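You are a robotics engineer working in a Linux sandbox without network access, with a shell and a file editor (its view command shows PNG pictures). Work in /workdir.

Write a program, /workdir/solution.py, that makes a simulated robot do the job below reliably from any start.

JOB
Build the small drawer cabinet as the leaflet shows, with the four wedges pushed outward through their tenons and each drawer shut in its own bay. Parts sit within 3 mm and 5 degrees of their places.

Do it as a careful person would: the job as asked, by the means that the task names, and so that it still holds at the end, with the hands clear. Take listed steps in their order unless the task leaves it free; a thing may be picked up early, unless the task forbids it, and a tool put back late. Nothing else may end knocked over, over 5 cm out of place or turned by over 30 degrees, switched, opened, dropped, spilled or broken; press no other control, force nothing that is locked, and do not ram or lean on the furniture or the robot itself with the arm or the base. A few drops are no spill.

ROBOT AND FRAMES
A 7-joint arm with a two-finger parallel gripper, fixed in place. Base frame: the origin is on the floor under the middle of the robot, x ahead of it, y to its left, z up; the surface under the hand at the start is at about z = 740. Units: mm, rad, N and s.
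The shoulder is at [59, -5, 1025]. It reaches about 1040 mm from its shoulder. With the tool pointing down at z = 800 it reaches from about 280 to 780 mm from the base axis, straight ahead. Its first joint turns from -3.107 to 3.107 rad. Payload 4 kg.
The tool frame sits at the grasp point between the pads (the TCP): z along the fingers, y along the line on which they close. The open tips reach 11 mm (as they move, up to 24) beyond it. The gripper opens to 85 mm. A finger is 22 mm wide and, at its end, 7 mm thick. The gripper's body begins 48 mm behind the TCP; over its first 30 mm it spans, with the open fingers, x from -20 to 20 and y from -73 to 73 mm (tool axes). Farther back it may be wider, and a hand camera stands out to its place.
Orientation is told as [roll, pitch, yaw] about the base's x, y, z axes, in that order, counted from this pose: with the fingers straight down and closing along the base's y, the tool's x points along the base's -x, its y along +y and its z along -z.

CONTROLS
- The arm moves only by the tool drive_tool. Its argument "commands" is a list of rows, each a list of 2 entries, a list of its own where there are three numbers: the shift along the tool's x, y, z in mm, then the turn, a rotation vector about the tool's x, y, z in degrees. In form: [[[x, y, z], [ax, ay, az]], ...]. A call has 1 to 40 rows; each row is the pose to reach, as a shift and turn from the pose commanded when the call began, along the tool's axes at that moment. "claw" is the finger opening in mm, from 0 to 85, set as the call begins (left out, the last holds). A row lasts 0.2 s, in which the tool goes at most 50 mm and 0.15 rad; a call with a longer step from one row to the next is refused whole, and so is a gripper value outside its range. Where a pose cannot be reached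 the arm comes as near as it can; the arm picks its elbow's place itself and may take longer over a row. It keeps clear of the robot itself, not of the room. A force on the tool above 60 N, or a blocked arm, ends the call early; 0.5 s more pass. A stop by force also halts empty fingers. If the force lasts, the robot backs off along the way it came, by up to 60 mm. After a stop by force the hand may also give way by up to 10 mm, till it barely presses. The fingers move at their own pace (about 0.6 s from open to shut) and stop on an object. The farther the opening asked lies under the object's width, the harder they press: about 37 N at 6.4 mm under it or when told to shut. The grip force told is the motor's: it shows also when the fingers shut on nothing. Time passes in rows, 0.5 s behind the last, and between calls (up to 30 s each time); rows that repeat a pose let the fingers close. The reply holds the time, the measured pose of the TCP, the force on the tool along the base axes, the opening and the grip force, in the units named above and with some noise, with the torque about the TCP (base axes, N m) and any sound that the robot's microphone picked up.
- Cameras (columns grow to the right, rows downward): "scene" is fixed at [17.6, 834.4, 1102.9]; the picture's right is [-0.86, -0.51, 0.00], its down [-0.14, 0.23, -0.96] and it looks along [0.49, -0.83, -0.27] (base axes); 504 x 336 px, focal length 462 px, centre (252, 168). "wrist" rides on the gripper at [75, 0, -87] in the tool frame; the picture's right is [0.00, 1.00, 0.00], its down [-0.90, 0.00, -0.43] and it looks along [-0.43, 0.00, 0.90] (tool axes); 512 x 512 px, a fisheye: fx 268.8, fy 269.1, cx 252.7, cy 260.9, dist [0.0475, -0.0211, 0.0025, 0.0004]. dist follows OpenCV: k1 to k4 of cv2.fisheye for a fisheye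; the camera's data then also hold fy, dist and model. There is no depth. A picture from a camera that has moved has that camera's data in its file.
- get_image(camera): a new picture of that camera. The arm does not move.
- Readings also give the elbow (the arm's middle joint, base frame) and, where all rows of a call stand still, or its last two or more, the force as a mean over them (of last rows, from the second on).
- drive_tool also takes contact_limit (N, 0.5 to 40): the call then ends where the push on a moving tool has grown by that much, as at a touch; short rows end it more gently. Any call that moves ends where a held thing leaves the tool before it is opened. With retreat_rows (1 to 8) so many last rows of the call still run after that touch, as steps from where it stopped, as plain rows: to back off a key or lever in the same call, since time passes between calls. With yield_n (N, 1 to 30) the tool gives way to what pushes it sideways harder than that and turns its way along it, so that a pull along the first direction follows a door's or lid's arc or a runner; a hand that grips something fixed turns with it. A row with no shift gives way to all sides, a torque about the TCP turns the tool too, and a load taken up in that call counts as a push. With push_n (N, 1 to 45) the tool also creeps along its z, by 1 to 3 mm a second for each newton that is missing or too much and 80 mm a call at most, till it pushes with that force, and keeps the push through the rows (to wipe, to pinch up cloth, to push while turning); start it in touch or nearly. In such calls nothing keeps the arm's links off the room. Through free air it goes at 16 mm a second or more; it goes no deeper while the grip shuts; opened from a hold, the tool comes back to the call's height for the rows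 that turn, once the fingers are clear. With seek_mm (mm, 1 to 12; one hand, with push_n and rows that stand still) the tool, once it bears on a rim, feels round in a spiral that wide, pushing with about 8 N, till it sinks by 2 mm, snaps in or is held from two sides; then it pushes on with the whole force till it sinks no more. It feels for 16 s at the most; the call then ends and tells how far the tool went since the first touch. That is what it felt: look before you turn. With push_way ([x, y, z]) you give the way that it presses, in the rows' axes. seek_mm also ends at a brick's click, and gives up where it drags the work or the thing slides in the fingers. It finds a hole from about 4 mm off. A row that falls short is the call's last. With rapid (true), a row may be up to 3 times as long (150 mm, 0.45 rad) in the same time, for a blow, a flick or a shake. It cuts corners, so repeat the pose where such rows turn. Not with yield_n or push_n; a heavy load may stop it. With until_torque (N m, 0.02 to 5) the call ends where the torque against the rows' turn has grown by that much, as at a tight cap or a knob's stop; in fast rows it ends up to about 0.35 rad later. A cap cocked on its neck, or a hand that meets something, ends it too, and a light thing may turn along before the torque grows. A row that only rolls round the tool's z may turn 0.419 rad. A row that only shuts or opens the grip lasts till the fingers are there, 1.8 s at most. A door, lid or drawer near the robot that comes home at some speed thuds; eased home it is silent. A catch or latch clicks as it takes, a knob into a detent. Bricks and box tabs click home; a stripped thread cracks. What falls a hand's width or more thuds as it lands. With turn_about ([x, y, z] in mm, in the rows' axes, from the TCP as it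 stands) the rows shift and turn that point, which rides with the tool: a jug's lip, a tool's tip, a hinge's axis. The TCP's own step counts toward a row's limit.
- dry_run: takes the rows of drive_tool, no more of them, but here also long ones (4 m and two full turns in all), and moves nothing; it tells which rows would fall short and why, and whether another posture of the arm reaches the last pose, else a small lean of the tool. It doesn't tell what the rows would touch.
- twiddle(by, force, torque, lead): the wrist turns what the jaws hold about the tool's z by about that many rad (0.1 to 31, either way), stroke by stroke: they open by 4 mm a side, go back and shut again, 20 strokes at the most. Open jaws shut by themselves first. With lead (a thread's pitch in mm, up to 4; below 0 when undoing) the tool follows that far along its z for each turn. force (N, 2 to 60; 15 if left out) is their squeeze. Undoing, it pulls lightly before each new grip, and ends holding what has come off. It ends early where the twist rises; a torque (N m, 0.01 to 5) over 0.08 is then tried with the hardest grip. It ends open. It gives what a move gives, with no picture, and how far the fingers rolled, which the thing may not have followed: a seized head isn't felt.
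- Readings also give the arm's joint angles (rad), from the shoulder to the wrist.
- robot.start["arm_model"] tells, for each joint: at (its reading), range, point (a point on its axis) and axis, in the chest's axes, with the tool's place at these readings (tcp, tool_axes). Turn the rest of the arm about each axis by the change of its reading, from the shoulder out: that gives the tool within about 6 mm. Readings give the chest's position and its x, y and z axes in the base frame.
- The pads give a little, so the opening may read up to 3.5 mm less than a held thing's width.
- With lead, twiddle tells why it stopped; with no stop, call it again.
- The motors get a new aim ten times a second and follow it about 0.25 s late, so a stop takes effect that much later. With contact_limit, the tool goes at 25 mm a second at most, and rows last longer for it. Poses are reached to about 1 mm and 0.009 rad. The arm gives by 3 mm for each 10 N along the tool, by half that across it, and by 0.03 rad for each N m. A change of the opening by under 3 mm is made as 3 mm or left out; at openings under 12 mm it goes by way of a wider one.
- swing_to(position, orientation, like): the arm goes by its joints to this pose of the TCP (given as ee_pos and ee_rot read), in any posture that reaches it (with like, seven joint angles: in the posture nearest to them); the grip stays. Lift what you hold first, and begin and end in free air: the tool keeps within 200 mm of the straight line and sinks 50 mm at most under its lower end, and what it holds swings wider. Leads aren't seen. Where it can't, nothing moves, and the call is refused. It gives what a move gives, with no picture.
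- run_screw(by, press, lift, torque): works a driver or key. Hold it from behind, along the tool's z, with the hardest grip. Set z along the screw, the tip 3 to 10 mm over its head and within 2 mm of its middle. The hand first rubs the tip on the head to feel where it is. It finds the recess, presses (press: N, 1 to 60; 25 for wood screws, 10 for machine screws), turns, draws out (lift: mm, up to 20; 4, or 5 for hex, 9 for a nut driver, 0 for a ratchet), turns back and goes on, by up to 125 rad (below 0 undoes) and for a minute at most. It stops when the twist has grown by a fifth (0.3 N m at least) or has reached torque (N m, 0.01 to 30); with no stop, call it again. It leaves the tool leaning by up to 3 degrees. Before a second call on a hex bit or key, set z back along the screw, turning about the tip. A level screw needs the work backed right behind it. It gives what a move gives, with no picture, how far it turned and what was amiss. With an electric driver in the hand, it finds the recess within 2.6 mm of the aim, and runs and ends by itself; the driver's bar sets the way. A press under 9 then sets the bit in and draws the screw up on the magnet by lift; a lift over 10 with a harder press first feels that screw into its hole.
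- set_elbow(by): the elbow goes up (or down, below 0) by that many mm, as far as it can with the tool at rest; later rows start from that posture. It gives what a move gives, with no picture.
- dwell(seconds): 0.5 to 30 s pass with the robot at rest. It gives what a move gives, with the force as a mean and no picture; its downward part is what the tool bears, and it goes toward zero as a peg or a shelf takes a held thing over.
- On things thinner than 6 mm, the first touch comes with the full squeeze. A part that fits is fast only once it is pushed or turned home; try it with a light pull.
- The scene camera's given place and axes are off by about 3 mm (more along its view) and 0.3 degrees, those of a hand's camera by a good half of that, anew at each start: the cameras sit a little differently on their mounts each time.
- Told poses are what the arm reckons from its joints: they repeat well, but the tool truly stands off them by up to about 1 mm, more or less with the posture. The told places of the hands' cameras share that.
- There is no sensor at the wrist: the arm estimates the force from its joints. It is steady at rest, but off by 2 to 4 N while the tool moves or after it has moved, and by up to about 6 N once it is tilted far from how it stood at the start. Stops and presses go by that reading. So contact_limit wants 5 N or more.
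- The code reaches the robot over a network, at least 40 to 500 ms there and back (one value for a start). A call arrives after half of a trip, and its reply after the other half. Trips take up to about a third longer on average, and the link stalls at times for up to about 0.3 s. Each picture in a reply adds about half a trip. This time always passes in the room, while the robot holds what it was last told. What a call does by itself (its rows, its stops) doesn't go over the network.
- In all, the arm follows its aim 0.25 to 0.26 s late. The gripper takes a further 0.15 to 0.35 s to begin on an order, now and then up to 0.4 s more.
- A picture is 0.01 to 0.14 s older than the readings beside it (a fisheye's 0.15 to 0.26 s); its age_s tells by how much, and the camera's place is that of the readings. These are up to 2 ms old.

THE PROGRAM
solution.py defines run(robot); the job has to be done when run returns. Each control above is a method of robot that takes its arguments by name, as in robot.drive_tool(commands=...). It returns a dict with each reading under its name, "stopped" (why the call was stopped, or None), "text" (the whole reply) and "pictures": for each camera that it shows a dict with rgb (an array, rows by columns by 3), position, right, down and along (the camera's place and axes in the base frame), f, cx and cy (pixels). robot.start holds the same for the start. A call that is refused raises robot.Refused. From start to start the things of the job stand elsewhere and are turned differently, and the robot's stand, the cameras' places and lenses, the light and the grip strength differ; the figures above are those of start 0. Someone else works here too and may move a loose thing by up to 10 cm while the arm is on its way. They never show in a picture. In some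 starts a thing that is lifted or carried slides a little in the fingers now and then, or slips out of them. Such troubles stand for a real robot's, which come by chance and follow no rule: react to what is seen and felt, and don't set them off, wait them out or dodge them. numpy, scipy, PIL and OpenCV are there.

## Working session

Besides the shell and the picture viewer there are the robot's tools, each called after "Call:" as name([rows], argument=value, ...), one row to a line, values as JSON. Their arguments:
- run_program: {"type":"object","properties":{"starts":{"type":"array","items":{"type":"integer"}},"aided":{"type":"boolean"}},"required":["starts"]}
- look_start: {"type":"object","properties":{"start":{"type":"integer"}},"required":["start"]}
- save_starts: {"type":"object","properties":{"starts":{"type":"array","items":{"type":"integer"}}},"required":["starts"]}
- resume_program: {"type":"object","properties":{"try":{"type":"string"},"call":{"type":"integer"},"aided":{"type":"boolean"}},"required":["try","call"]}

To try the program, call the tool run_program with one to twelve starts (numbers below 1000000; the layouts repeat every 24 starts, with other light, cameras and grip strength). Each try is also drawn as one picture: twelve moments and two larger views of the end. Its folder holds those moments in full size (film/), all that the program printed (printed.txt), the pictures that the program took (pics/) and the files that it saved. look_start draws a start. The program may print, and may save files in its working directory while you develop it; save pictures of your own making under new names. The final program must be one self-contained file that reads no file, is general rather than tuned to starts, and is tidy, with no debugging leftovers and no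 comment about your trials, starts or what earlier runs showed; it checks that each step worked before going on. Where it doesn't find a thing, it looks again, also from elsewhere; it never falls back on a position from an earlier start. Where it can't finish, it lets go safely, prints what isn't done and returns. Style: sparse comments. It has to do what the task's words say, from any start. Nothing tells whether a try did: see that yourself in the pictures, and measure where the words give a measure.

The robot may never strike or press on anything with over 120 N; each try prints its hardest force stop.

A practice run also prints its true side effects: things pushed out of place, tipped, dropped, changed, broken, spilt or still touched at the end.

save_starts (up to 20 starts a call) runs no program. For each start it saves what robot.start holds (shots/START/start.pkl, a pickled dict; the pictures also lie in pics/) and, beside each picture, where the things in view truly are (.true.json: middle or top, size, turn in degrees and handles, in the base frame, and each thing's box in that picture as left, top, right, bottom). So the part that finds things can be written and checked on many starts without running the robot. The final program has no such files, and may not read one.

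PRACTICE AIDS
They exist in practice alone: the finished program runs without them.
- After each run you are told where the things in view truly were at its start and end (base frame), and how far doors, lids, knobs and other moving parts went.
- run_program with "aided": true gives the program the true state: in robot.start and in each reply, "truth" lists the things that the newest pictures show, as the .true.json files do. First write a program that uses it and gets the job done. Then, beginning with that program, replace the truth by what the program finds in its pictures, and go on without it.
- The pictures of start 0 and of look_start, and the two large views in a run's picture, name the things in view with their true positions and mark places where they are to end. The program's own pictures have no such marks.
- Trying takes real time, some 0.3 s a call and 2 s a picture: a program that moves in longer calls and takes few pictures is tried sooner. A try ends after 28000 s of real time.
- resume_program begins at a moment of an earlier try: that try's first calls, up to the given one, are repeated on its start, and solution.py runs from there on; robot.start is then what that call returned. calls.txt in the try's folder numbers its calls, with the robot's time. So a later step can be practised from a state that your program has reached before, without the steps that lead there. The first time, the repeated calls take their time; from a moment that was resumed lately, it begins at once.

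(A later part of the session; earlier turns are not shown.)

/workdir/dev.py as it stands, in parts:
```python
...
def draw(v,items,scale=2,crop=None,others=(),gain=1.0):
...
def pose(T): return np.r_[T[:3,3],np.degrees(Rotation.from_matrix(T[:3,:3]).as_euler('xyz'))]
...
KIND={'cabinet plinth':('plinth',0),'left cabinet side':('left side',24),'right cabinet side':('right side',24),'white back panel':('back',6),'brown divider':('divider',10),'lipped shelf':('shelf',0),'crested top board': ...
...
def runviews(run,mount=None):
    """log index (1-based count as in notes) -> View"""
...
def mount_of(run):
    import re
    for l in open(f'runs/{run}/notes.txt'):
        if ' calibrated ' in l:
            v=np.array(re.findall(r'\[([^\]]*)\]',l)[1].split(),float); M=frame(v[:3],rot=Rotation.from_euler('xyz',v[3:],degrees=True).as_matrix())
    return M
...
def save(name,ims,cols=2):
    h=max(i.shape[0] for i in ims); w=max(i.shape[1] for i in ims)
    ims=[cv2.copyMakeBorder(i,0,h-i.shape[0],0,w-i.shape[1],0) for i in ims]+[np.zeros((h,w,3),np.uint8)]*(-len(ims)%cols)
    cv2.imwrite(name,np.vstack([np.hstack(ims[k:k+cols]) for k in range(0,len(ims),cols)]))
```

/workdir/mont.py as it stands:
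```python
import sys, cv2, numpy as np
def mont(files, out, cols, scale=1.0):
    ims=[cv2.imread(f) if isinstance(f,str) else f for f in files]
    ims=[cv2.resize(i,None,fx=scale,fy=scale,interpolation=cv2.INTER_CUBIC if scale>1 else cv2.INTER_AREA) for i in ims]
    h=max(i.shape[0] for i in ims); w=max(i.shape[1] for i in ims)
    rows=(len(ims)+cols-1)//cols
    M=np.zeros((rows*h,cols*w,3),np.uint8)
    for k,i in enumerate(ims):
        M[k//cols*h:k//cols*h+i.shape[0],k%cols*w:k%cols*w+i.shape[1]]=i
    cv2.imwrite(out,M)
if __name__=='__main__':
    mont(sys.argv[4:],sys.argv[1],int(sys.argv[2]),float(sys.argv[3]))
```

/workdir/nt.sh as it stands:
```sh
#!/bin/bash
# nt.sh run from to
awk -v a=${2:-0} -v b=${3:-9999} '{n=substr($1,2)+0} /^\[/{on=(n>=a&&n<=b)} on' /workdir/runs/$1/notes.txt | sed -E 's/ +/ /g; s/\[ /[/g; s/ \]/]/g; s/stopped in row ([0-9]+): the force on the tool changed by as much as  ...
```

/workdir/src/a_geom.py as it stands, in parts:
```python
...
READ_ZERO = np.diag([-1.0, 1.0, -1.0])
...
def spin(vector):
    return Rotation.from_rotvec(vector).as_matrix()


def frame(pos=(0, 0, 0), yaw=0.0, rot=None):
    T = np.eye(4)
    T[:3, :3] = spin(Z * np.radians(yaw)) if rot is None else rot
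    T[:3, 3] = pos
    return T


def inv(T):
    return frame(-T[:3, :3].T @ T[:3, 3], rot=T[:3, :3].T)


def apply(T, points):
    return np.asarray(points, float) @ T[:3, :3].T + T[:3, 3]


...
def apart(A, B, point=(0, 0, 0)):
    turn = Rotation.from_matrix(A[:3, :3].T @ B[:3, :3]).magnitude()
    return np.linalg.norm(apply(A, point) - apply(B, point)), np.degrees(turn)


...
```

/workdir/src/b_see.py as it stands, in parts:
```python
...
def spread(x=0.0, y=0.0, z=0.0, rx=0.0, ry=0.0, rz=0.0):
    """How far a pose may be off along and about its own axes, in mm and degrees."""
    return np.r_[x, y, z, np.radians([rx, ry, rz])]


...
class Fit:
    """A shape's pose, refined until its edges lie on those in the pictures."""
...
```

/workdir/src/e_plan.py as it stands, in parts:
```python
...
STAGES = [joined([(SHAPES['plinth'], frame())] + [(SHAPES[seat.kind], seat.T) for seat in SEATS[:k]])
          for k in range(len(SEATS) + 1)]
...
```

```bash
cd /workdir; ./nt.sh 017_start9 186 | grep -v 'follow\|^ ' | cut -c1-190
```

```text
[187 378] held top 0.94 0.94 140 [-0.13 0.08 0.15 -0.01 -0.02 -0.05] [-0.16 0.08 0.16 -0.03 -0.03 -0.05] err [0.2 -1.2 -2.2] -1 t0 nominal err [0.5 -1.6 -2.] -0 t0
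[187 378] cabinet 0.0 0.0 0 [0 0 0 0.] [0 0 0.] err [1.5 -2 -2.] -0 t0
[188 379] ready top [-0.37 -0.2 -0.23 -0.03 0.06 0.01] F [0.5 -0.7 -2.3]
[189 382] pushed True F [-0.6 -0.1 4.4] [0.28, 0.14, 0.04] None None
[190 382] held top 0.91 0.91 105 [-0.03 0.02 0.06 -0.04 0.05 0.05] [-0.01 0.03 0.1 -0.04 0.09 0.05] err [0.6 -1.4 -2.2] -0 t0 nominal err [0.9 -1.9 -2.] -0 t0
[190 382] cabinet 0.62 0.68 28 [0.42 0.04 0.04 0.01] [1.12 0 0.06] err [1.9 -2.2 -2.] -0 t0
[190 382] short 0.7 [0.5 -0.4 0.67] [-0.15 -0.23 -0.] err [0.6 -1.4 -2.2] -0 t0
[193 387] cabinet 0.64 0.64 28 [0.16 -0.14 0.02 -0.04] [0.35 -0.52 0.13] err [1.5 -2.2 -2.] -1 t0
[193 387] seated top 0.92 90 [0.02 -0.71 0.66 -0.27 -0.27 -0.03] err [0 -1.3 -2.2] -1 t0
[193 387] CHECKPOINT 10 calls 192
[195 392] find wedge [(0.94, 0.65, 67), (0.28, 0.24, 42)]
[195 392] moved wedge [-42.92 30.9 0 0 0 -15.95]
[197 398] inspect wedge 0.77 0.23 err [0.4 -0.4 -2.] 1 t0
[197 398] == wedge [0 -16 26.5 -1.57 0.] 24 0
[201 408] gripped wedge gap 9.9 off [0.52 0.4 0.27 -0 0.11 0.08] F [0.2 -0.6 0.1]
[205 421] held wedge 0.35 0.56 59 [-0.29 0.13 0.2 -0.05 0.11 0.5] [0.07 -8.43 15.14 3.04 -0.02 -0.43] err [0.4 0.3 -0.1] 1 t2 nominal err [-0.3 0.6 -0.5] 1 t2
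[205 421] cabinet 0.78 0.78 126 [-0.76 -0.19 0.28 -0.01] [-1.16 -0.2 -0.01] err [0.9 -1.6 -1.7] -0 t0
[207 423] held wedge 0.27 0.55 59 [0.21 0.18 0.06 -0 -0.04 -0.01] [0.07 -8.21 13.69 1.7 -0 -0.52] err [-0.5 -0.7 -0.6] 0 t2 nominal err [-0.9 -0 -0.9] 0 t2
[207 423] cabinet 0.77 0.77 91 [0 -0.15 0.12 0.04] [0 -0.15 0.04] err [0.8 -1.7 -1.9] -0 t0
[208 425] ready wedge [0.85 -0.22 -1.98 -0.11 -0.11 0.13] F [-0.4 -0.3 3.3]
[209 428] pushed True F [-0.6 0.6 4.3] [-0.11, -0.01, -0.1] None None
[210 428] held wedge 0.53 0.67 27 [0.4 0.13 -0.13 -0.24 -0.14 -0.01] [0.53 -0.23 0.03 -1.19 -0.22 -0.03] err [-0.2 -0.1 -1.2] 1 t2 nominal err [-0.4 0.6 -1.4] 1 t2
[210 428] cabinet 0.62 0.68 96 [0.32 0 0.31 0.] [2.22 -0.02 -0.02] err [1 -1.9 -1.7] -0 t0
[210 428] short 2.4 [-2.27 -0 2.34] [-0.07 0.21 0.] err [-0.2 -0.1 -1.2] 1 t2
[212 430] held wedge 0.43 0.54 43 [0.22 0.11 0.09 -0.1 -0.08 -0.09] [-0.1 -9.25 15.42 2.12 0.02 0.04] err [-0.6 -1.2 -0.2] 0 t1 nominal err [-0.7 -0.2 -0.4] 0 t1
[212 430] cabinet 0.61 0.62 85 [-0 -0.42 0.36 -0.14] [-6.46 -0.44 -0.23] err [2 -3.5 -1.7] -1 t0
[213 432] ready wedge [-0.13 0.15 -1.5 0.05 -0.17 0.06] F [2.2 -1.2 3.7]
[214 434] pushed True F [-1.7 1.6 3.8] [-0.02, -0.13, -0.04] None None
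[215 434] held wedge 0.59 0.66 26 [0 -0.12 -0.27 -0.26 -0.02 0.02] [0.03 -0.77 0.17 -1.42 -0.03 0.01] err [-0.6 -0.8 -0.7] 0 t1 nominal err [-0.7 0.1 -0.6] 1 t1
[215 434] cabinet 0.64 0.66 97 [-0.2 0.21 0.26 -0.02] [-0.47 0.22 -0.01] err [2 -3.2 -1.8] -1 t0
[215 434] short 0.6 [-0.54 -0.28 1.91] [-0.11 0.31 0.08] err [-0.6 -0.8 -0.7] 0 t1
[218 438] cabinet 0.72 0.76 141 [-0.49 0.21 0.08 0.] [-3.15 0.25 0.09] err [1.8 -2.7 -1.9] -1 t0
[218 438] seated wedge 0.76 39 [-0.21 -2.18 -2 -0.58 -0.12 0.39] err [0.4 -0.8 -4.7] -0 t0
[218 438] CHECKPOINT 11 calls 217
[220 442] inspect wedge 0.66 0.1 err [-1.6 0.5 -2.] -1 t0
[220 442] == wedge [0 -16 26.5 -1.57 0.] 24 0
[224 457] gripped wedge gap 9.9 off [-0.27 0.67 -0.03 0 0 0.21] F [1 0.1 0.4]
[227 464] held wedge 0.54 0.55 59 [-0.03 -0.19 -0.16 0.05 0.02 -0.1] [-0.01 0.62 -1.08 0.5 0.02 -0.09] err [-0.7 -0.8 0.3] 0 t3 nominal err [-1.1 -0.4 0.5] 0 t3
[227 464] cabinet 0.67 0.72 172 [-1.79 -0.75 0.26 0.1] [-2.67 -0.79 0.14] err [0 -2 -1.8] -1 t0
[229 466] held wedge 0.55 0.69 59 [0.1 0.05 -0.41 -0.22 -0.03 -0.13] [0.22 2.53 -6.07 -2.97 -0.08 0.09] err [-0.5 -1 -0.8] 0 t3 nominal err [-0.8 -0.7 -0.2] 0 t3
[229 466] cabinet 0.7 0.71 115 [-0.63 0.09 0.24 0.06] [-1 0.1 0.05] err [-0.4 -1.5 -1.8] -0 t0
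[230 468] ready wedge [0.53 0.2 -2.03 0.12 -0.12 -0.03] F [0.7 0.5 3.9]
[231 470] pushed True F [4.3 -3 4.4] [0.21, -0.01, -0.07] None None
[232 470] held wedge 0.49 0.59 26 [-0.34 0.01 0.03 -0.07 0.15 0.03] [-0.62 -2.84 4.23 -0.14 0.35 -0.06] err [-1 -0.8 -0.9] 0 t3 nominal err [-1.1 -0.4 -0.4] 1 t3
[232 470] cabinet 0.23 0.52 97 [-0.12 0.46 0.24 0.22] [-6.21 -1.39 -0.78] err [-0.1 -1.1 -1.8] -0 t0
[232 470] short 9.4 [9.34 0.16 2.83] [0.08 -0.27 0.58] err [-1 -0.8 -0.9] 0 t3
[234 473] held wedge 0.42 0.51 41 [-0.13 -0.09 0.07 -0.05 0.04 0.02] [-0.26 -7.55 1.3 -11.24 0.11 -0.03] err [-1.1 -1.3 -1.] -0 t2 nominal err [-1.1 -0.7 -0.5] -0 t2
[234 473] cabinet 0.46 0.55 84 [-0.07 0.99 0.03 0.35] [-0.75 1.47 0.85] err [-5.1 2.6 -2.] -1 t0
[235 474] ready wedge [-1.24 -0.35 -1.56 -0.01 -0.52 -0.13] F [-2.4 1 5.1]
[236 477] pushed True F [3.7 -2.3 5.5] [0.24, 0.06, -0.19] None None
[237 477] held wedge 0.51 0.51 25 [-0.04 -0.22 -0.09 -0.06 0 -0.02] [-0.06 -1.22 0.85 -0.84 0.01 -0.03] err [-0.7 -1.2 -1.1] 0 t2 nominal err [-0.9 -0.5 -0.5] 1 t2
[237 477] cabinet 0.4 0.42 95 [-0.09 -0.09 0.37 0.08] [-5.08 -0.58 -0.3] err [-5.4 3.4 -1.7] -0 t0
[237 477] short 3.2 [3.12 -0.46 2.36] [0.02 0.03 -0.28] err [-0.7 -1.2 -1.1] 0 t2
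[239 479] held wedge 0.46 0.56 41 [0.04 0.02 0.21 -0.03 -0 -0.03] [-0.08 -2.35 3.25 -0.8 0.12 -0.31] err [-1 -1.3 -0.5] -0 t1 nominal err [-1.1 -0.6 -0.1] -0 t1
[239 479] cabinet 0.65 0.66 86 [0.03 0.23 0.31 -0.] [0.16 0.24 -0.02] err [-5.2 3.6 -1.7] -0 t0
[240 481] ready wedge [-1 -0.14 -1.53 0.05 -0.32 -0.] F [-0.7 0.5 3.9]
[241 484] pushed True F [3.6 -2.6 6.] [0.18, 0.08, -0.04] None None
[242 484] held wedge 0.54 0.56 27 [-0.05 -0.1 -0 -0.03 0.04 -0.02] [-0.1 -1.39 0.91 -1.21 0.07 -0.05] err [-1 -1.4 -1.4] 0 t2 nominal err [-1.3 -0.6 -1.] 1 t2
[242 484] cabinet 0.51 0.58 96 [0.44 0.03 0.31 0.06] [3.25 0.01 -0.09] err [-4.9 3.3 -1.7] -0 t0
[242 484] short 0.5 [0.46 -0.51 2.05] [0 -0.03 -0.27] err [-1 -1.4 -1.4] 0 t2
[245 488] cabinet 0.67 0.74 147 [1.54 0.54 0.18 0.11] [2.48 0.6 0.08] err [-1.4 0.6 -1.8] -0 t0
[245 488] seated wedge 0.58 37 [0.12 0.18 -0.97 -0.57 -0.17 0.09] err [-0.1 -0.9 -3.5] -0 t0
[245 488] CHECKPOINT 12 calls 244
[247 492] inspect wedge 0.74 0.2 err [-1.4 -1.2 -2.] -0 t0
[247 492] == wedge [0 -16 26.5 1.57 0.] 24 0
[251 500] gripped wedge gap 9.9 off [-0.46 -0.06 -0.03 0.11 -0 0.28] F [0.7 -0.4 0.5]
[254 508] held wedge 0.63 0.68 43 [-0.19 0.26 -0.22 -0.05 0.05 -0.08] [-0.17 -0.65 -1.47 -2.92 0.05 -0.19] err [-1 0.1 -3.3] -0 t0 nominal err [-1.7 0.4 -3.] -0 t0
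[254 508] cabinet 0.64 0.64 220 [-0.26 0.27 -0 0.07] [-0.28 0.27 0.07] err [-0.7 0.4 -2.] -0 t0
[256 511] held wedge 0.69 0.76 36 [-0.06 -0.14 -0.02 -0.04 0.01 -0.23] [-0.09 0.65 0.48 -4.82 0.02 -0.35] err [-1 0.3 -2.8] -1 t0 nominal err [-1.6 0.6 -2.5] -0 t0
[256 511] cabinet 0.57 0.57 214 [0.3 0 0.07 -0.01] [0.31 0 -0.01] err [-0.4 0.2 -2.] -0 t0
[257 513] ready wedge [-0.07 0.28 -0.01 0.07 0.32 0.26] F [0.2 -0.2 0.]
[258 516] pushed True F [-0.4 0.8 -0.1] [0.08, -0.17, -0.06] None None
[259 516] held wedge 0.58 0.65 23 [-0.08 0 0.05 -0 0.03 -0.08] [-0.18 2.07 2.32 -1.78 0.07 -0.1] err [-0.2 0.2 -2.8] -0 t0 nominal err [-0.9 0.4 -2.5] 0 t0
[259 516] cabinet 0.48 0.49 259 [1.01 -0.13 -0.05 0.04] [1.11 -0.29 0.13] err [0.2 -0.7 -2.1] -0 t0
[259 516] short -0.4 [0.36 -0.2 0.11] [-0.23 0.03 0.11] err [-0.2 0.2 -2.8] -0 t0
[262 519] cabinet 0.5 0.51 264 [-0.95 -0.26 0.04 -0.01] [-1.12 -0.37 0.06] err [-0.7 -0.2 -2.] -0 t0
[262 519] seated wedge 0.76 31 [0.09 1.39 0.88 -0.48 0.09 0.59] err [-0.3 -1 -1.9] 0 t0
[262 519] CHECKPOINT 13 calls 261
[264 525] inspect wedge 0.62 0.15 err [-1.1 -0.4 -2.] 1 t0
[264 525] == wedge [0 -16 26.5 1.57 0.] 24 0
[268 533] gripped wedge gap 9.9 off [-0.05 -0.34 0.47 0.11 0 -0.08] F [1.7 -0.1 -0.7]
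[271 544] held wedge 0.57 0.68 37 [-0.18 -0.65 0.29 -0.08 0.04 -0.22] [-0.22 -0.15 0.7 -4.44 0.06 -0.36] err [-1.2 -0.5 -2.] 0 t0 nominal err [-1.5 -0 -2.7] 1 t0
[271 544] cabinet 0.64 0.65 223 [-0.74 0.51 0.22 -0.05] [-0.78 0.57 -0.02] err [-0.8 0.7 -1.8] -0 t0
[273 546] held wedge 0.72 0.75 35 [-0.08 -0.14 0.03 -0.04 0.01 -0.26] [-0.09 -0.66 -0.62 -1.01 0.02 -0.33] err [-0.6 0.1 -2.] -0 t0 nominal err [-0.9 0.8 -2.8] 0 t0
[273 546] cabinet 0.59 0.59 214 [-0.1 0.12 0.29 0.06] [-0.1 0.26 0.15] err [-0.8 0.9 -1.7] -0 t0
[274 549] ready wedge [0.22 -0.11 -0.37 0.17 -0.12 0.14] F [0.7 -0.1 0.7]
[275 551] pushed True F [0.1 -0.1 2.5] [0.1, -0.14, -0.14] None None
[276 551] held wedge 0.71 0.76 23 [-0.01 -0.19 -0.02 0.03 -0 -0.13] [-0.03 1.58 1.6 -2.42 0 -0.26] err [-0.8 -0.5 -1.8] -0 t0 nominal err [-1.3 0.3 -2.6] 0 t0
[276 551] cabinet 0.5 0.5 253 [-0.95 -0.18 -0.01 0.1] [-1.14 -0.41 -0.01] err [-1.6 1.4 -2.] -0 t0
[276 551] short -0.5 [-0.58 -0.46 1.04] [-0.18 -0.02 -0.29] err [-0.8 -0.5 -1.8] -0 t0
[279 555] cabinet 0.52 0.53 261 [0.67 0.25 0.09 -0.03] [0.86 0.4 0.05] err [-1 1.1 -1.9] -0 t0
[279 555] seated wedge 0.79 29 [-0.17 0.46 1.2 -0.46 -0.01 -0.02] err [-0.9 0.4 -1.5] -0 t0
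[279 555] CHECKPOINT 14 calls 278
[281 559] inspect blue drawer 0.85 0.37 err [-1 -1.1 -2.] 0 t0
[281 559] == blue drawer [0 -30.65 31.22 -1.57 -0.42] 74 0
[285 571] gripped blue drawer gap 58.5 off [-0.18 -0.09 0.08 -0.07 0.11 0.1] F [0.3 0.5 1.3]
[288 585] held blue drawer 0.78 0.8 205 [0.07 2.72 0.14 0.48 0.03 0.01] [0.08 3.14 0.04 0.55 0 0.03] err [0.1 1.1 -2.4] -0 t0 nominal err [-1.6 -0.5 -2.5] -0 t0
[288 585] cabinet 0.37 0.45 90 [-1.11 0.65 -0.23 0.04] [-3.09 -0.93 0.08] err [-1.3 2.3 -2.3] -0 t0
[290 587] held blue drawer 0.75 0.74 205 [-0.04 0.59 0.07 0.38 0.06 0.06] [-0.04 0.73 0.06 0.45 0.07 0.08] err [-0 1 -1.8] -0 t1 nominal err [-2 -0.9 -1.8] -0 t1
[290 587] cabinet 0.49 0.52 123 [0.07 -0.37 -0.1 -0.06] [-0.55 -1.3 0.09] err [-4.1 2.3 -2.1] -0 t0
[291 588] ready blue drawer [-0.27 -0.13 -0.12 -0 0.17 -0.06] F [0.1 -0.3 2.5]
[292 592] pushed True F [1.4 -0.8 1.9] [-0.15, 0.03, -0.27] None None
[293 592] held blue drawer 0.76 0.75 132 [0.03 -0.34 0.4 0.31 -0.03 -0.07] [0.04 -0.31 0.55 0.54 -0.04 -0.1] err [-0.2 1 -2.1] -0 t0 nominal err [-1.9 -0.6 -2.5] -0 t0
[293 592] cabinet 0.41 0.45 186 [-0.89 0.82 -0.21 0.11] [-2.92 -1.49 1.37] err [-7.1 0.5 -2.2] 3 t0
[293 592] short 0.5 [1.98 -38.5 0.12] [0.11 0 -0.35] err [-0.2 1 -2.1] -0 t0
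[295 595] no route [362.59 272.68 792.86 180 36 -134.02] [0.56 0.47 -0.19 2.31 -0.91 -0.07 -2.13]
[297 618] Traceback (most recent call last):
<run_path>.Trouble: the arm finds no way

[297 618] wall 988 cpu 102
```

```bash
cd /workdir && cat > tmp/t2.py <<'E'
from dev import *
run='017_start9'; V,L=runviews(run,mount_of(run))
def cab(v):
    t=[t for t in v.truth if t['name']=='cabinet plinth']; t=t[0]
    return frame((t['centre'][0]+0.5,t['centre'][1]-1,738),t['yaw'])
ims=[]
for k,s in ((205,10),(210,10),(254,12),(259,12),(288,14),(293,14)):
    v=V[k]; C=Fit([v],STAGES[s],cab(v),spread(1,1,.3,0,0,.6),coarse=False).T if any(t['name']=='cabinet plinth' for t in v.truth) else C
    ims.append(draw(v,[(STAGES[s],C)],1,gain=1.2))
save('tmp/o.png',ims,3)
E
./r tmp/t2.py
```

```text
(no output)
```

View /workdir/tmp/o.png

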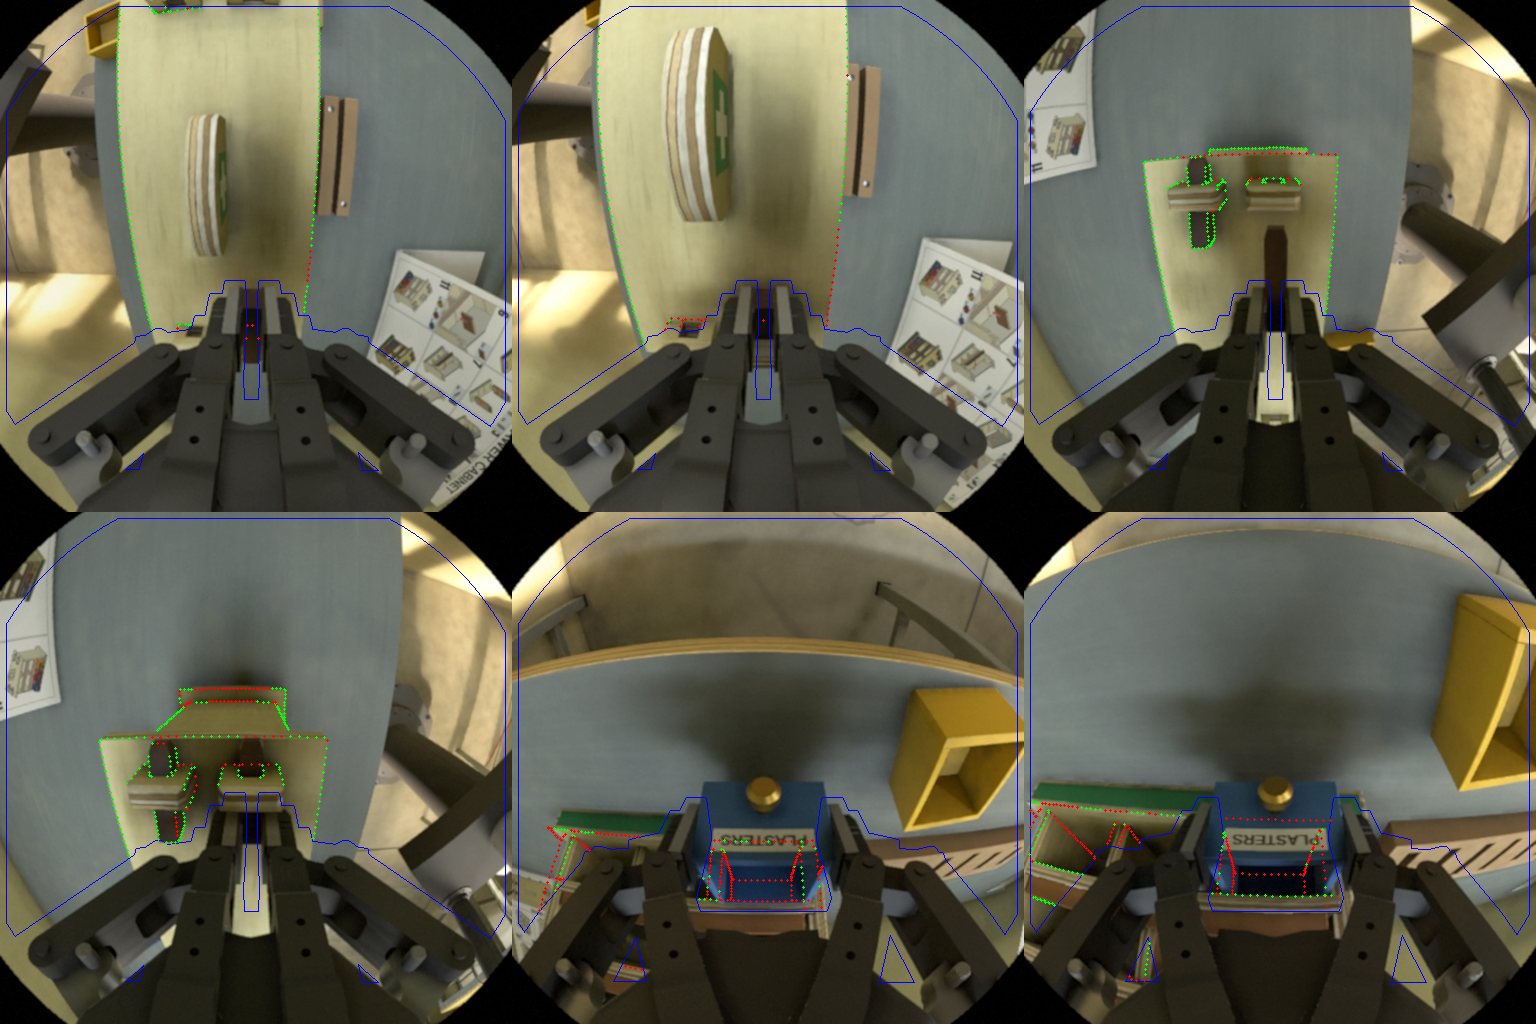

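```bash
cd /workdir && ./nt.sh 017_start5 60 78 | grep -v 'follow wedge\|^ ' | cut -c1-210; echo; ./nt.sh 017_start10 64 84 | grep -v 'follow wedge\|^ ' | cut -c1-210; echo; ./nt.sh 017_start8 93 | grep -v '^ ' | cut -c1-200;  ./nt.sh 017_start11 126 | grep -v '^ ' | cut -c1-200; ./nt.sh 017_start1 255 | grep -v '^ ' | cut -c1-200
```

```text
[61 137] follow back 0.75 104 [0.37 -0.53 -0.01 -0.27 0.22 -0.68] err [1.6 0.1 -1.5] 0 t0
[63 143] gripped back gap 6.1 off [0.18 -0.04 0.24 -0.06 0.05 -0.07] F [3.7 -1.8 -0.6]
[66 149] held back 0.61 0.65 78 [-0.07 -1.12 -0.09 -0.23 0.09 -0.7] [8.5 -0.13 -5.96 -0.29 -5.49 0.31] err [0.3 -1 -0.9] -1 t0 nominal err [0.9 -0.4 -1.] -0 t0
[66 149] cabinet 0.8 0.8 284 [0.34 -0.42 0.1 -0.14] [0.39 -0.55 -0.21] err [0.5 -0.8 -0.9] 1 t0
[68 151] held back 0.69 0.73 78 [0.11 -0.2 -0.11 -0.16 -0.01 0.07] [-0.04 0.34 -2.1 -0.19 0.21 0.39] err [0.7 -1.2 -0.4] -0 t1 nominal err [1.2 -0.5 -0.4] 0 t1
[68 151] cabinet 0.78 0.78 257 [0.27 -0.05 0.07 0.01] [0.3 -0.06 0.02] err [0.6 -1 -0.9] 1 t0
[69 153] ready back [0.02 0.26 0.14 0.1 -0.2 -0.1] F [2 0 -0.9]
[70 159] stop touch row 24 off 70.0 3.3 [3.2 2.7 0.3] [0.51 0.79 -0.07 0.98 0.11 1.36 1.52]
[70 159] pushed False F [3.2 2.7 0.3] [-0.4, 0.36, -0.14] None None
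[71 159] held back 0.4 0.53 48 [0.04 -0.75 -0.03 -0.44 0.05 0.2] [15.84 -0.04 -2.36 0.09 -4.02 -0.29] err [-0.8 1.1 -26.2] 1 t33 nominal err [-0.2 1.9 -26.2] 1 t33
[71 159] cabinet 0.58 0.58 305 [-0.12 0.42 0.09 -0.08] [-0.13 0.48 -0.11] err [0.9 -0.7 -0.9] 0 t0
[71 159] short 71.3 [6.42 1.36 71.29] [0.15 -3.15 0.29] err [-0.8 1.1 -26.2] 1 t33
[73 163] held back 0.42 0.52 78 [0.69 0.73 0.09 0.31 -0.12 -0.1] [2.16 0.63 -10.18 0.37 0.93 -0.26] err [-0.8 1.7 -25.5] 1 t32 nominal err [-0.7 2.8 -25.6] 1 t32
[73 163] cabinet 0.73 0.73 284 [0.02 -0.47 0.13 0.03] [0.03 -0.55 0.05] err [0.5 -1 -0.9] 1 t0
[74 165] ready back [-1.23 0.09 0.59 -0.16 0.52 0.04] F [3.1 -0.9 -0.7]
[75 170] stop touch row 24 off 71.8 2.4 [2.6 0.3 0.1] [0.49 0.79 -0.09 0.97 0.11 1.36 1.51]
[75 170] pushed False F [2.6 0.3 0.1] [0.09, 0.37, -0.15] None None
[76 170] held back 0.34 0.55 48 [-0.05 -1.1 -0.02 -0.51 0.06 0.13] [13.52 0.45 -5.45 0.31 -1.81 -0.24] err [-2.1 3.2 -27.5] 0 t34 nominal err [-1.7 4.6 -27.6] 1 t34
[76 170] cabinet 0.54 0.54 298 [-0.07 0.33 0.03 -0.03] [-0.11 0.38 -0.03] err [0.7 -0.7 -1.] 0 t0
[76 170] short 72.1 [4.29 2.73 72.06] [0.57 -2.34 -0.12] err [-1.7 3.4 -27.5] 0 t34
[78 175] held back 0.4 0.46 76 [0.72 -0.15 0 -0.04 -0.1 -0.14] [1.01 -0.26 -8.1 -0.01 0.57 -0.23] err [-1.2 2.9 -26.3] 0 t34 nominal err [-1.3 4.6 -26.4] 1 t34
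[78 175] cabinet 0.66 0.67 311 [0.15 -0.08 0.04 -0.17] [0.16 -0.18 -0.26] err [0.7 -0.9 -0.9] 0 t0

[65 145] held left side 0.78 0.78 276 [0.04 -0.02 0.17 -0.01 0.01 0.] [0.05 -0.04 0.24 -0.02 0.02 0.01] err [0.4 1.5 0.2] -0 t0 nominal err [0.6 1.9 -1.1] -0 t0
[65 145] cabinet 0.87 0.87 259 [-0.31 -0.11 -0.03 -0.] [-0.33 -0.12 -0.] err [0.1 1.7 0.1] 0 t0
[66 147] ready left side [0.1 -0.08 -0.07 -0.02 -0.11 0.03] F [0.9 -0.2 0.1]
[67 149] pushed True F [0.5 -1 3.9] [-0.03, 0.34, -0.04] None None
[68 149] held left side 0.79 0.79 271 [0.03 -0.02 0.13 -0.02 0 0.03] [0.04 -0.03 0.18 -0.02 0.01 0.04] err [0.5 1.6 0.6] 0 t0 nominal err [0.7 2.1 -0.8] -0 t0
[68 149] cabinet 0.87 0.87 240 [0.1 0.14 0.02 -0.04] [0.11 0.15 -0.05] err [0.3 1.8 0.2] -0 t0
[68 149] short 0.9 [-0.18 0.64 0.93] [0.07 0.02 0.03] err [0.5 1.6 0.6] 0 t0
[71 153] cabinet 0.86 0.86 313 [0.18 0.03 0.03 0.02] [0.19 0.03 0.03] err [0.4 1.7 0.2] -0 t0
[71 153] seated left side 0.77 274 [-0.36 0.65 0.22 0.15 -0.1 -0.05] err [0.3 1.6 0.9] -0 t0
[71 153] CHECKPOINT 2 calls 70
[73 156] follow back 0.6 66 [0.5 -0.15 0 0.03 0.04 -0.17] err [-0 1.1 -0.4] -0 t0
[73 156] == back [-29.26 0 121.46 3.14 -0.26] 22 0
[75 163] follow back 0.75 48 [0.17 -0.4 -0 0.02 0.03 0.27] err [-0.2 0.7 -0.4] 0 t0
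[77 170] gripped back gap 6.1 off [-0.49 -0.2 -0.04 0.2 0.04 0.15] F [0.3 -0.9 -0.2]
[80 175] held back 0.57 0.62 82 [0.61 0.01 -0.33 0.03 -0.07 -0.02] [-1.84 0.12 -2.29 0.06 1.65 0.02] err [-0.5 0.5 -0.3] -0 t0 nominal err [-0.5 0.6 0.2] -0 t0
[80 175] cabinet 0.72 0.72 426 [-0.48 -0.25 -0.12 -0.05] [-0.54 -0.25 -0.05] err [-0.1 1.8 0.] -0 t0
[82 177] held back 0.66 0.67 82 [0.63 -0.66 -0.11 -0.26 -0.05 0.01] [0.67 -0.65 -0.6 -0.25 0.11 0.03] err [0.2 0.8 -0.8] -0 t0 nominal err [-0.1 1.5 -0.2] -0 t0
[82 177] cabinet 0.71 0.71 423 [-0.16 0.16 -0.13 0.03] [-0.17 0.19 0.03] err [-0.1 2.1 0.] -0 t0
[83 178] ready back [-0.02 -0.62 0.03 -0.06 0.16 -0.23] F [0.1 -0.5 -1.1]
[84 184] stop touch row 25 off 68.0 1.0 [-0.9 2 3.] [0.15 0.95 -1.1 1.13 1.09 1.55 1.3]
[84 184] pushed False F [-0.9 2 3.] [-0.18, -0.08, -0.15] None None

[93 204] follow divider 0.76 102 [0.8 0.47 -0.04 -0.04 -0.21 0.03] err [0.6 -0.4 -0.9] 0 t0
[93 204] follow yellow drawer 0.76 218 [-0.38 1.07 0 0 0 0.2] 
[93 204] == bottom divider [-0 -24.98 44.53 1.57 0.58] 22 0
[95 208] follow divider 0.44 54 [0.13 -0.86 -0.01 0.05 0.01 0.7] err [0.1 -1.1 -0.9] 1 t0
[95 208] Traceback (most recent call last):
<run_path>.Trouble: the divider has moved

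[95 208] wall 312 cpu 43
[127 245] follow divider 0.83 102 [-0.44 -0.35 -0.06 -0.02 -0.13 -0.02] err [-0.8 -0.2 -1.3] -0 t0
[127 245] follow red drawer 0.81 221 [0.07 0.44 0 0 0 -0.03] err [-0.4 -0.5 -0.7] -0 t0
[127 245] == lower divider [0 18.27 45.5 1.57 -0.26] 22 180
[129 250] follow divider 0.83 78 [0.16 -1.34 0 0.18 -0.05 -0.23] err [-1.7 -1.3 -1.3] -0 t0
[129 250] Traceback (most recent call last):
<run_path>.Trouble: something is in the way of the divider

[129 250] wall 415 cpu 25
[255 510] ready wedge [-0.79 -0.62 -0.23 0.03 0 -0.02] F [-1.2 1.1 1.3]
[256 513] pushed True F [-3.3 0.5 2.9] [-0.09, -0.2, 0.02] None None
[257 513] held wedge 0.59 0.64 24 [0.28 0.23 0.18 -0.02 -0.09 -0.12] [0.34 1.23 1.65 0.98 -0.12 -0.13] err [0.3 -1.2 0.9] -0 t0 nominal err [0.3 -0.4 0.7] -0 t0
[257 513] cabinet 0.39 0.43 252 [1.41 0.45 0.23 -0.01] [2.8 -0.63 0.68] err [2.3 0.1 0.6] -1 t0
[257 513] short 0.5 [-0.47 -0.32 1.17] [-0.16 -0.07 -0.21] err [0.3 -1.2 0.9] -0 t0
[260 517] cabinet 0.53 0.54 260 [-0.66 -0.45 0.14 -0.05] [-0.83 -0.75 0.13] err [1.5 0.2 0.5] -1 t0
[260 517] seated wedge 0.8 29 [-0.05 -1.85 1.22 -0.1 -0.09 -0.51] err [0.7 -0.9 0.9] -0 t0
[260 517] CHECKPOINT 13 calls 259
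[262 522] follow wedge 0.76 67 [0.8 1.1 0 0 0 -0.47] err [-0.4 -1.1 0.3] -1 t0
[262 522] inspect wedge 0.76 0.21 err [-0.5 -1.1 0.3] -1 t0
[264 524] follow wedge 0.76 67 [0.13 -0.02 0 0 0 0.17] err [-0.6 -1.2 0.3] -1 t0
[264 524] inspect wedge 0.75 0.22 err [-0.6 -1.2 0.3] -1 t0
[264 524] fetch wedge [270.76 -152.99 0 0 0 -105.24] [485 -120 0 0 0 150.] [-0 -5.4 27.84 -1.57 0.7]
[266 552] follow wedge 0.82 43 [0.1 0.39 0 0 0 0.23] err [-0.5 -1.6 0.3] -0 t0
[266 552] follow yellow drawer 0.82 218 [0.35 0.12 0 0 0 -0.1] 
[268 556] gripped wedge gap 10.0 off [0.33 0.68 0.37 -0.17 -0.01 0.2] F [-1 0.7 1.]
[269 558] no route [622.17 -45.87 813.1 180 -40 14.66] [0.5 1.2 1.28 1.75 -1.18 1.94 -3.06]
[269 558] Traceback (most recent call last):
<run_path>.Trouble: the arm finds no way

[269 558] wall 861 cpu 100
```

```bash
cd /workdir && cat > tmp/t2.py <<'E'
from dev import *
ims=[]
for run,ks in (('017_start5',(66,68)),('017_start10',(82,))):
    V,L=runviews(run,mount_of(run))
    for k in ks:
        v=V[k]; im=cv2.resize(np.clip(255*(v.rgb/255)**(1/1.2),0,255).astype(np.uint8)[100:400,130:370,::-1],None,fx=2.2,fy=2.2,interpolation=cv2.INTER_CUBIC); ims.append(im)
save('tmp/o.png',ims,3)
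# settle noise
run='017_start9'; L=pickle.load(open(f'runs/{run}/log.pkl','rb'))
aim=None
for i,(n,kw,d) in enumerate(L):
    if 'ee_pos' not in d: continue
    tool=frame(d['ee_pos'],rot=Rotation.from_euler('xyz',d['ee_rot']).as_matrix()@READ_ZERO)
    if n=='drive_tool' and not d['stopped']:
        c=kw['commands'][-1]; prev=aim; aim=aim@frame(c[0],rot=spin(np.radians(c[1]))); 
        e=pose(inv(aim)@tool)
        if 25<i<110: print(i+1,len(kw['commands']),'step %.0f'%apart(prev,aim)[0],e,'claw' in kw, 'lim' if 'contact_limit' in kw else '')
    elif n=='swing_to': aim=frame(kw['position'],rot=Rotation.from_euler('xyz',kw['orientation']).as_matrix()@READ_ZERO)
    else: aim=tool
E
./r tmp/t2.py | sed -E 's/ +/ /g' | head -48
```

```text
28 12 step 45 [ 0.04 0.28 0.06 -0.02 0.03 -0.06] False lim
29 1 step 0 [ 0.04 0.42 -0.14 -0.08 0.03 -0.06] True 
30 9 step 60 [-0.31 -0.08 0.36 -0.02 0.03 -0.06] False 
31 24 step 476 [-0.16 0.35 0.14 -0.11 0.11 -0.16] False 
33 5 step 16 [-0.62 0.15 -0.21 -0.08 -0.01 0.01] False 
35 4 step 1 [-0.56 0.42 0.14 -0.08 0.01 -0.03] False 
36 8 step 20 [-0.2 0.08 -1.76 -0.08 0.01 -0.03] False lim
38 1 step 0 [-0.35 0.07 0.34 -0.08 0.01 -0.03] True 
39 7 step 45 [-0.06 -0.21 -0.86 -0.08 0.01 -0.03] False 
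41 15 step 470 [ 0.85 -0.09 -0.11 0.11 -0.11 -0.25] False 
43 28 step 69 [ 0.31 -0.48 -0.23 -0.1 -0.09 0.23] True 
45 11 step 45 [-0.68 0.49 0.12 -0.06 0.04 0.04] False lim
46 1 step 0 [-0.46 0.35 -0.32 -0.07 -0.07 -0.02] True 
47 9 step 60 [ 0. -0.08 -0.1 -0.07 -0.07 -0.02] False 
48 16 step 317 [ 0.42 0.15 -0.23 -0.1 -0.2 0.07] False 
50 5 step 15 [ 0.56 0.27 -0.12 -0.11 -0.01 0.08] False 
52 4 step 0 [ 0.31 0.57 -0.18 -0.15 -0.07 0.03] False 
53 8 step 20 [ 0.2 -0.85 -1.68 -0.15 -0.07 0.03] False lim
55 1 step 0 [ 0.6 0.01 -0.23 -0.15 -0.07 0.03] True 
56 7 step 45 [ 0.33 0.43 -0.08 -0.15 -0.07 0.03] False 
58 9 step 119 [-0.17 0.42 0.01 0.11 -0.11 -0.14] False 
60 26 step 109 [ 0.13 -0.3 0.02 0.02 -0.1 -0.03] True 
62 24 step 106 [-0.4 -0.38 0.02 -0.09 -0.01 0.05] False lim
63 1 step 0 [-0.31 -0.24 -0.21 -0.21 -0.01 0.05] True 
64 9 step 60 [-0.12 -0.52 -0.06 -0.09 -0.01 0.05] False 
65 8 step 139 [ 0.07 -0.14 0.21 0.19 -0.3 0.3 ] False 
67 4 step 11 [-0.39 -0.14 0.28 -0.05 -0.05 0.33] False 
69 4 step 1 [-0.46 -0.14 -0.12 -0.06 0.06 -0.1 ] False 
70 36 step 157 [-0.4 0.08 -0.45 -0.06 0.06 -0.1 ] False lim
72 1 step 0 [-0.15 0.01 0.21 -0.06 0.06 -0.1 ] True 
73 7 step 45 [-0.11 0.02 -0.22 -0.17 0.06 -0.1 ] False 
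75 15 step 174 [ 0.3 0.03 -0.03 -0.23 0.06 0.05] False 
77 26 step 83 [-0.41 0.29 -0.01 -0.15 0.09 -0.06] True 
79 11 step 45 [-0.49 -0.25 0.27 -0.18 0.1 0.08] False lim
80 1 step 0 [-0.49 -0.25 0.27 -0.18 0.1 0.08] True 
81 9 step 60 [ 0.12 -0.39 -0.41 -0.09 0.16 0.03] False 
82 22 step 230 [0.03 0.03 0.16 0.28 0. 0.01] False 
84 5 step 15 [-0.18 0.21 -0.15 -0.17 0.29 0.09] False 
86 4 step 0 [-0.64 0. -0.14 -0.17 0.29 0.08] False 
87 7 step 12 [-0.46 -0.14 -0.5 -0.17 0.29 0.08] False lim
89 1 step 0 [-0.52 -0.14 -0.42 -0.17 0.29 0.08] True 
90 7 step 45 [ 0.23 0.08 -0.41 -0.17 0.29 0.08] False 
92 18 step 247 [-0.22 -0.59 -0.12 0.04 -0. 0.2 ] False 
94 9 step 59 [ 0.17 0.15 -0.38 -0. -0.07 -0.01] True 
96 12 step 45 [-0.65 0.06 -0.22 0.04 -0.05 -0.04] False lim
97 1 step 0 [-0.54 0.14 -0.27 0.04 -0.05 -0.04] True 
98 9 step 60 [-0.31 -0.01 -0.36 -0.08 -0.05 -0.04] False 
99 24 step 205 [-0.79 -0.25 0.01 0.02 0.17 0.14] False 
```

View /workdir/tmp/o.png

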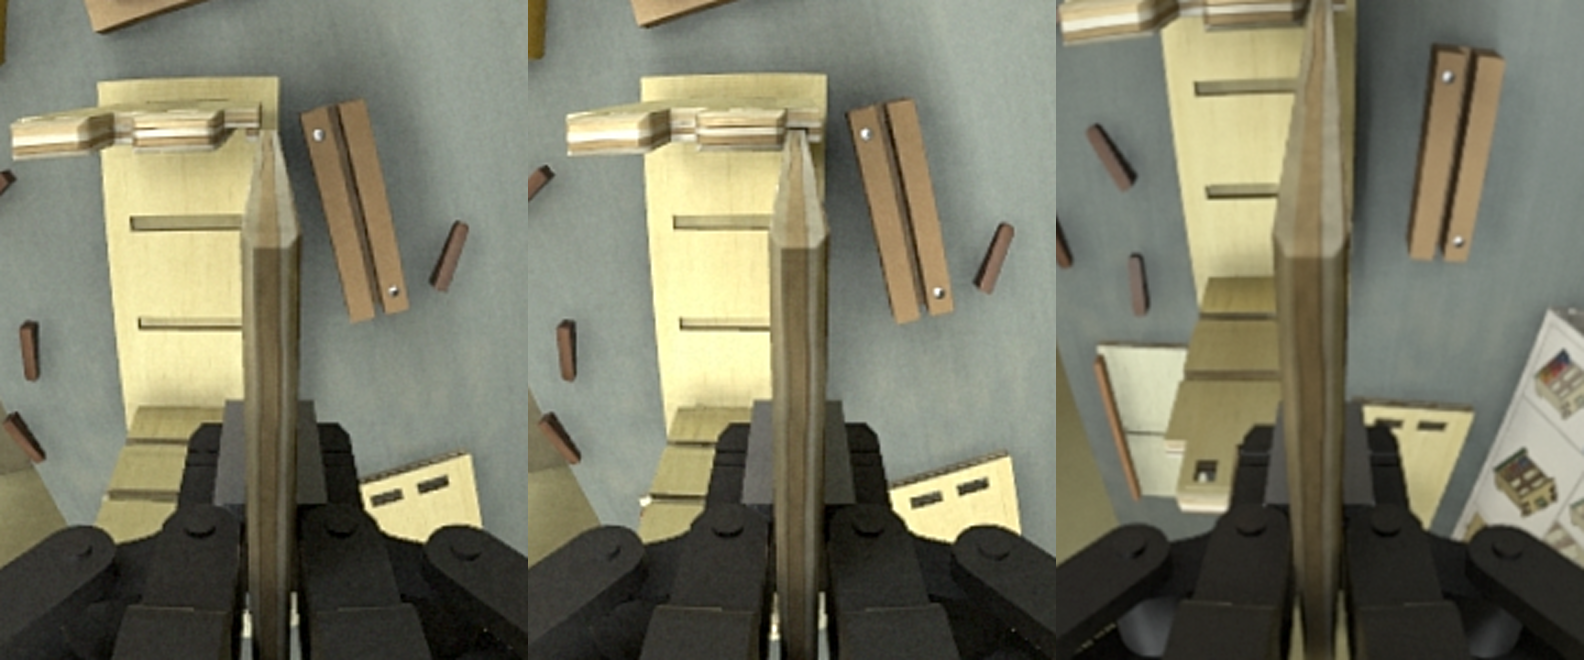

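```bash
cd /workdir && cat > ev.py <<'E'
"""Events in aided runs: things moved from afar, and slides in the fingers."""
from dev import *
for run in sys.argv[1:]:
    run=os.path.basename(run); L=pickle.load(open(f'runs/{run}/log.pkl','rb')); known=[]; tool=None; held=None; carries=0; out=[]
    for i,(n,kw,d) in enumerate(L):
        if 'ee_pos' in d: last,tool=tool,frame(d['ee_pos'],rot=Rotation.from_euler('xyz',d['ee_rot']).as_matrix()@READ_ZERO)
        ts=[t for t in d.get('truth',[]) if t['name'] in KIND]
        if 'ee_pos' not in d: continue
        if 'left the tool' in str(d.get('stopped')): out.append(f"OUT {held and held[0]} call {i+1} carry {carries} z {tool[2,3]:.0f}"); held=None
        if kw.get('claw')==0 and len(kw['commands'])==1 and d['finger_gap']>2:
            t=min(ts,key=lambda t:np.linalg.norm(t['centre']-tool[:3,3])); held=[t['name'],apply(inv(tool),t['centre']),t['tilt'],i]; carries+=1
        elif 'claw' in kw and held: held=None
        elif held:
            c=[t for t in ts if t['name']==held[0]]
            if c:
                t=min(c,key=lambda t:np.linalg.norm(apply(inv(tool),t['centre'])-held[1])); p=apply(inv(tool),t['centre'])
                if np.linalg.norm(p-held[1])>2.2 and np.linalg.norm(p-held[1])<40 or (t['tilt']-held[2])>1.5:
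                    out.append(f"slide {held[0]} call {i+1} carry {carries} +{i-held[3]} {'touch' if 'contact_limit' in kw else ''} {np.round(p-held[1],1)} tilt {held[2]}>{t['tilt']}"); held[1],held[2]=p,t['tilt']
    print(run,carries,'carries',*out,sep='\n   ' if out else ' ')
E
./r ev.py runs/01[4567]_*; grep -H moved runs/01[4567]*/notes.txt | cut -c1-120
```

```text
014_start1
   6
   carries
   slide white back panel call 71 carry 3 +7 touch [ 7.9 -0.7  2.5] tilt 0>17
   slide brown divider call 90 carry 4 +4  [ 1.  -0.4 -0.2] tilt 1>5
   slide brown divider call 107 carry 5 +4  [ 0.8 -0.  -0.2] tilt 1>5
   slide lipped shelf call 127 carry 6 +7 touch [ 4.2  2.  -0.9] tilt 0>2
014_start6
   6
   carries
   slide brown divider call 100 carry 5 +2  [-1.  -0.1  1.1] tilt 0>2
   slide brown divider call 104 carry 5 +6  [-0.3  0.5  0.7] tilt 2>4
015_start1
   3
   carries
   slide white back panel call 76 carry 3 +12 touch [-14.5  -0.8 -20.7] tilt 0>48
015_start2 0 carries
015_start5 3 carries
015_start6
   7
   carries
   slide left cabinet side call 49 carry 2 +2  [-0.4 -0.7  4.3] tilt 0>0
016_start1
   10
   carries
   slide brown divider call 98 carry 4 +17 touch [-0.  -0.6  0.6] tilt 0>2
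   slide brown divider call 120 carry 5 +7 touch [ 0.4  0.1 -0.2] tilt 0>2
016_start2
   4
   carries
   slide brown divider call 89 carry 4 +2  [-1.5 -0.4  2.1] tilt 0>4
   slide brown divider call 99 carry 4 +12 touch [-0.2  0.6  0.5] tilt 4>6
016_start5 10 carries
016_start6
   7
   carries
   OUT brown divider call 134 carry 7 z 1029
017_start1
   15
   carries
   slide dark wedge call 255 carry 14 +6  [-1.5 -1.7  0.4] tilt 0>0
017_start10
   4
   carries
   slide white back panel call 84 carry 4 +7 touch [-13.7  -0.6 -16.5] tilt 0>35
   slide white back panel call 89 carry 4 +12 touch [-1.8  0.6 -8. ] tilt 35>50
017_start11 6 carries
017_start5
   3
   carries
   slide white back panel call 70 carry 3 +7 touch [ -4.7  -0.5 -24.4] tilt 0>33
   slide white back panel call 75 carry 3 +12 touch [-2.1  0.4 -0.9] tilt 33>34
017_start8
   4
   carries
   slide dark wedge call 33 carry 1 +4  [ 2.2 -0.2  1.1] tilt 0>0
   slide right cabinet side call 44 carry 2 +2  [ 0.5 -0.3  3.3] tilt 0>0
017_start9
   15
   carries
   slide dark wedge call 203 carry 11 +2  [-0.7  1.1  1.9] tilt 0>2
   slide dark wedge call 226 carry 12 +2  [-0.3  0.6  2.7] tilt 0>3
runs/015_start5/notes.txt:[75 163] REFUSED row 5 steps farther than a row can; nothing moved
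runs/015_start5/notes.txt:Refused: row 5 steps farther than a row can; nothing moved
runs/017_start1/notes.txt:[198 383] moved wedge [   0.09   -2.26    0.      0.      0.   -167.51]
runs/017_start8/notes.txt:    raise Trouble(f'the {thing.kind} has moved')
runs/017_start8/notes.txt:<run_path>.Trouble: the divider has moved
runs/017_start9/notes.txt:[93 194] moved wedge [   1.12   -3.34    0.      0.      0.   -178.91]
runs/017_start9/notes.txt:[195 392] moved wedge [-42.92  30.9    0.     0.     0.   -15.95]
```

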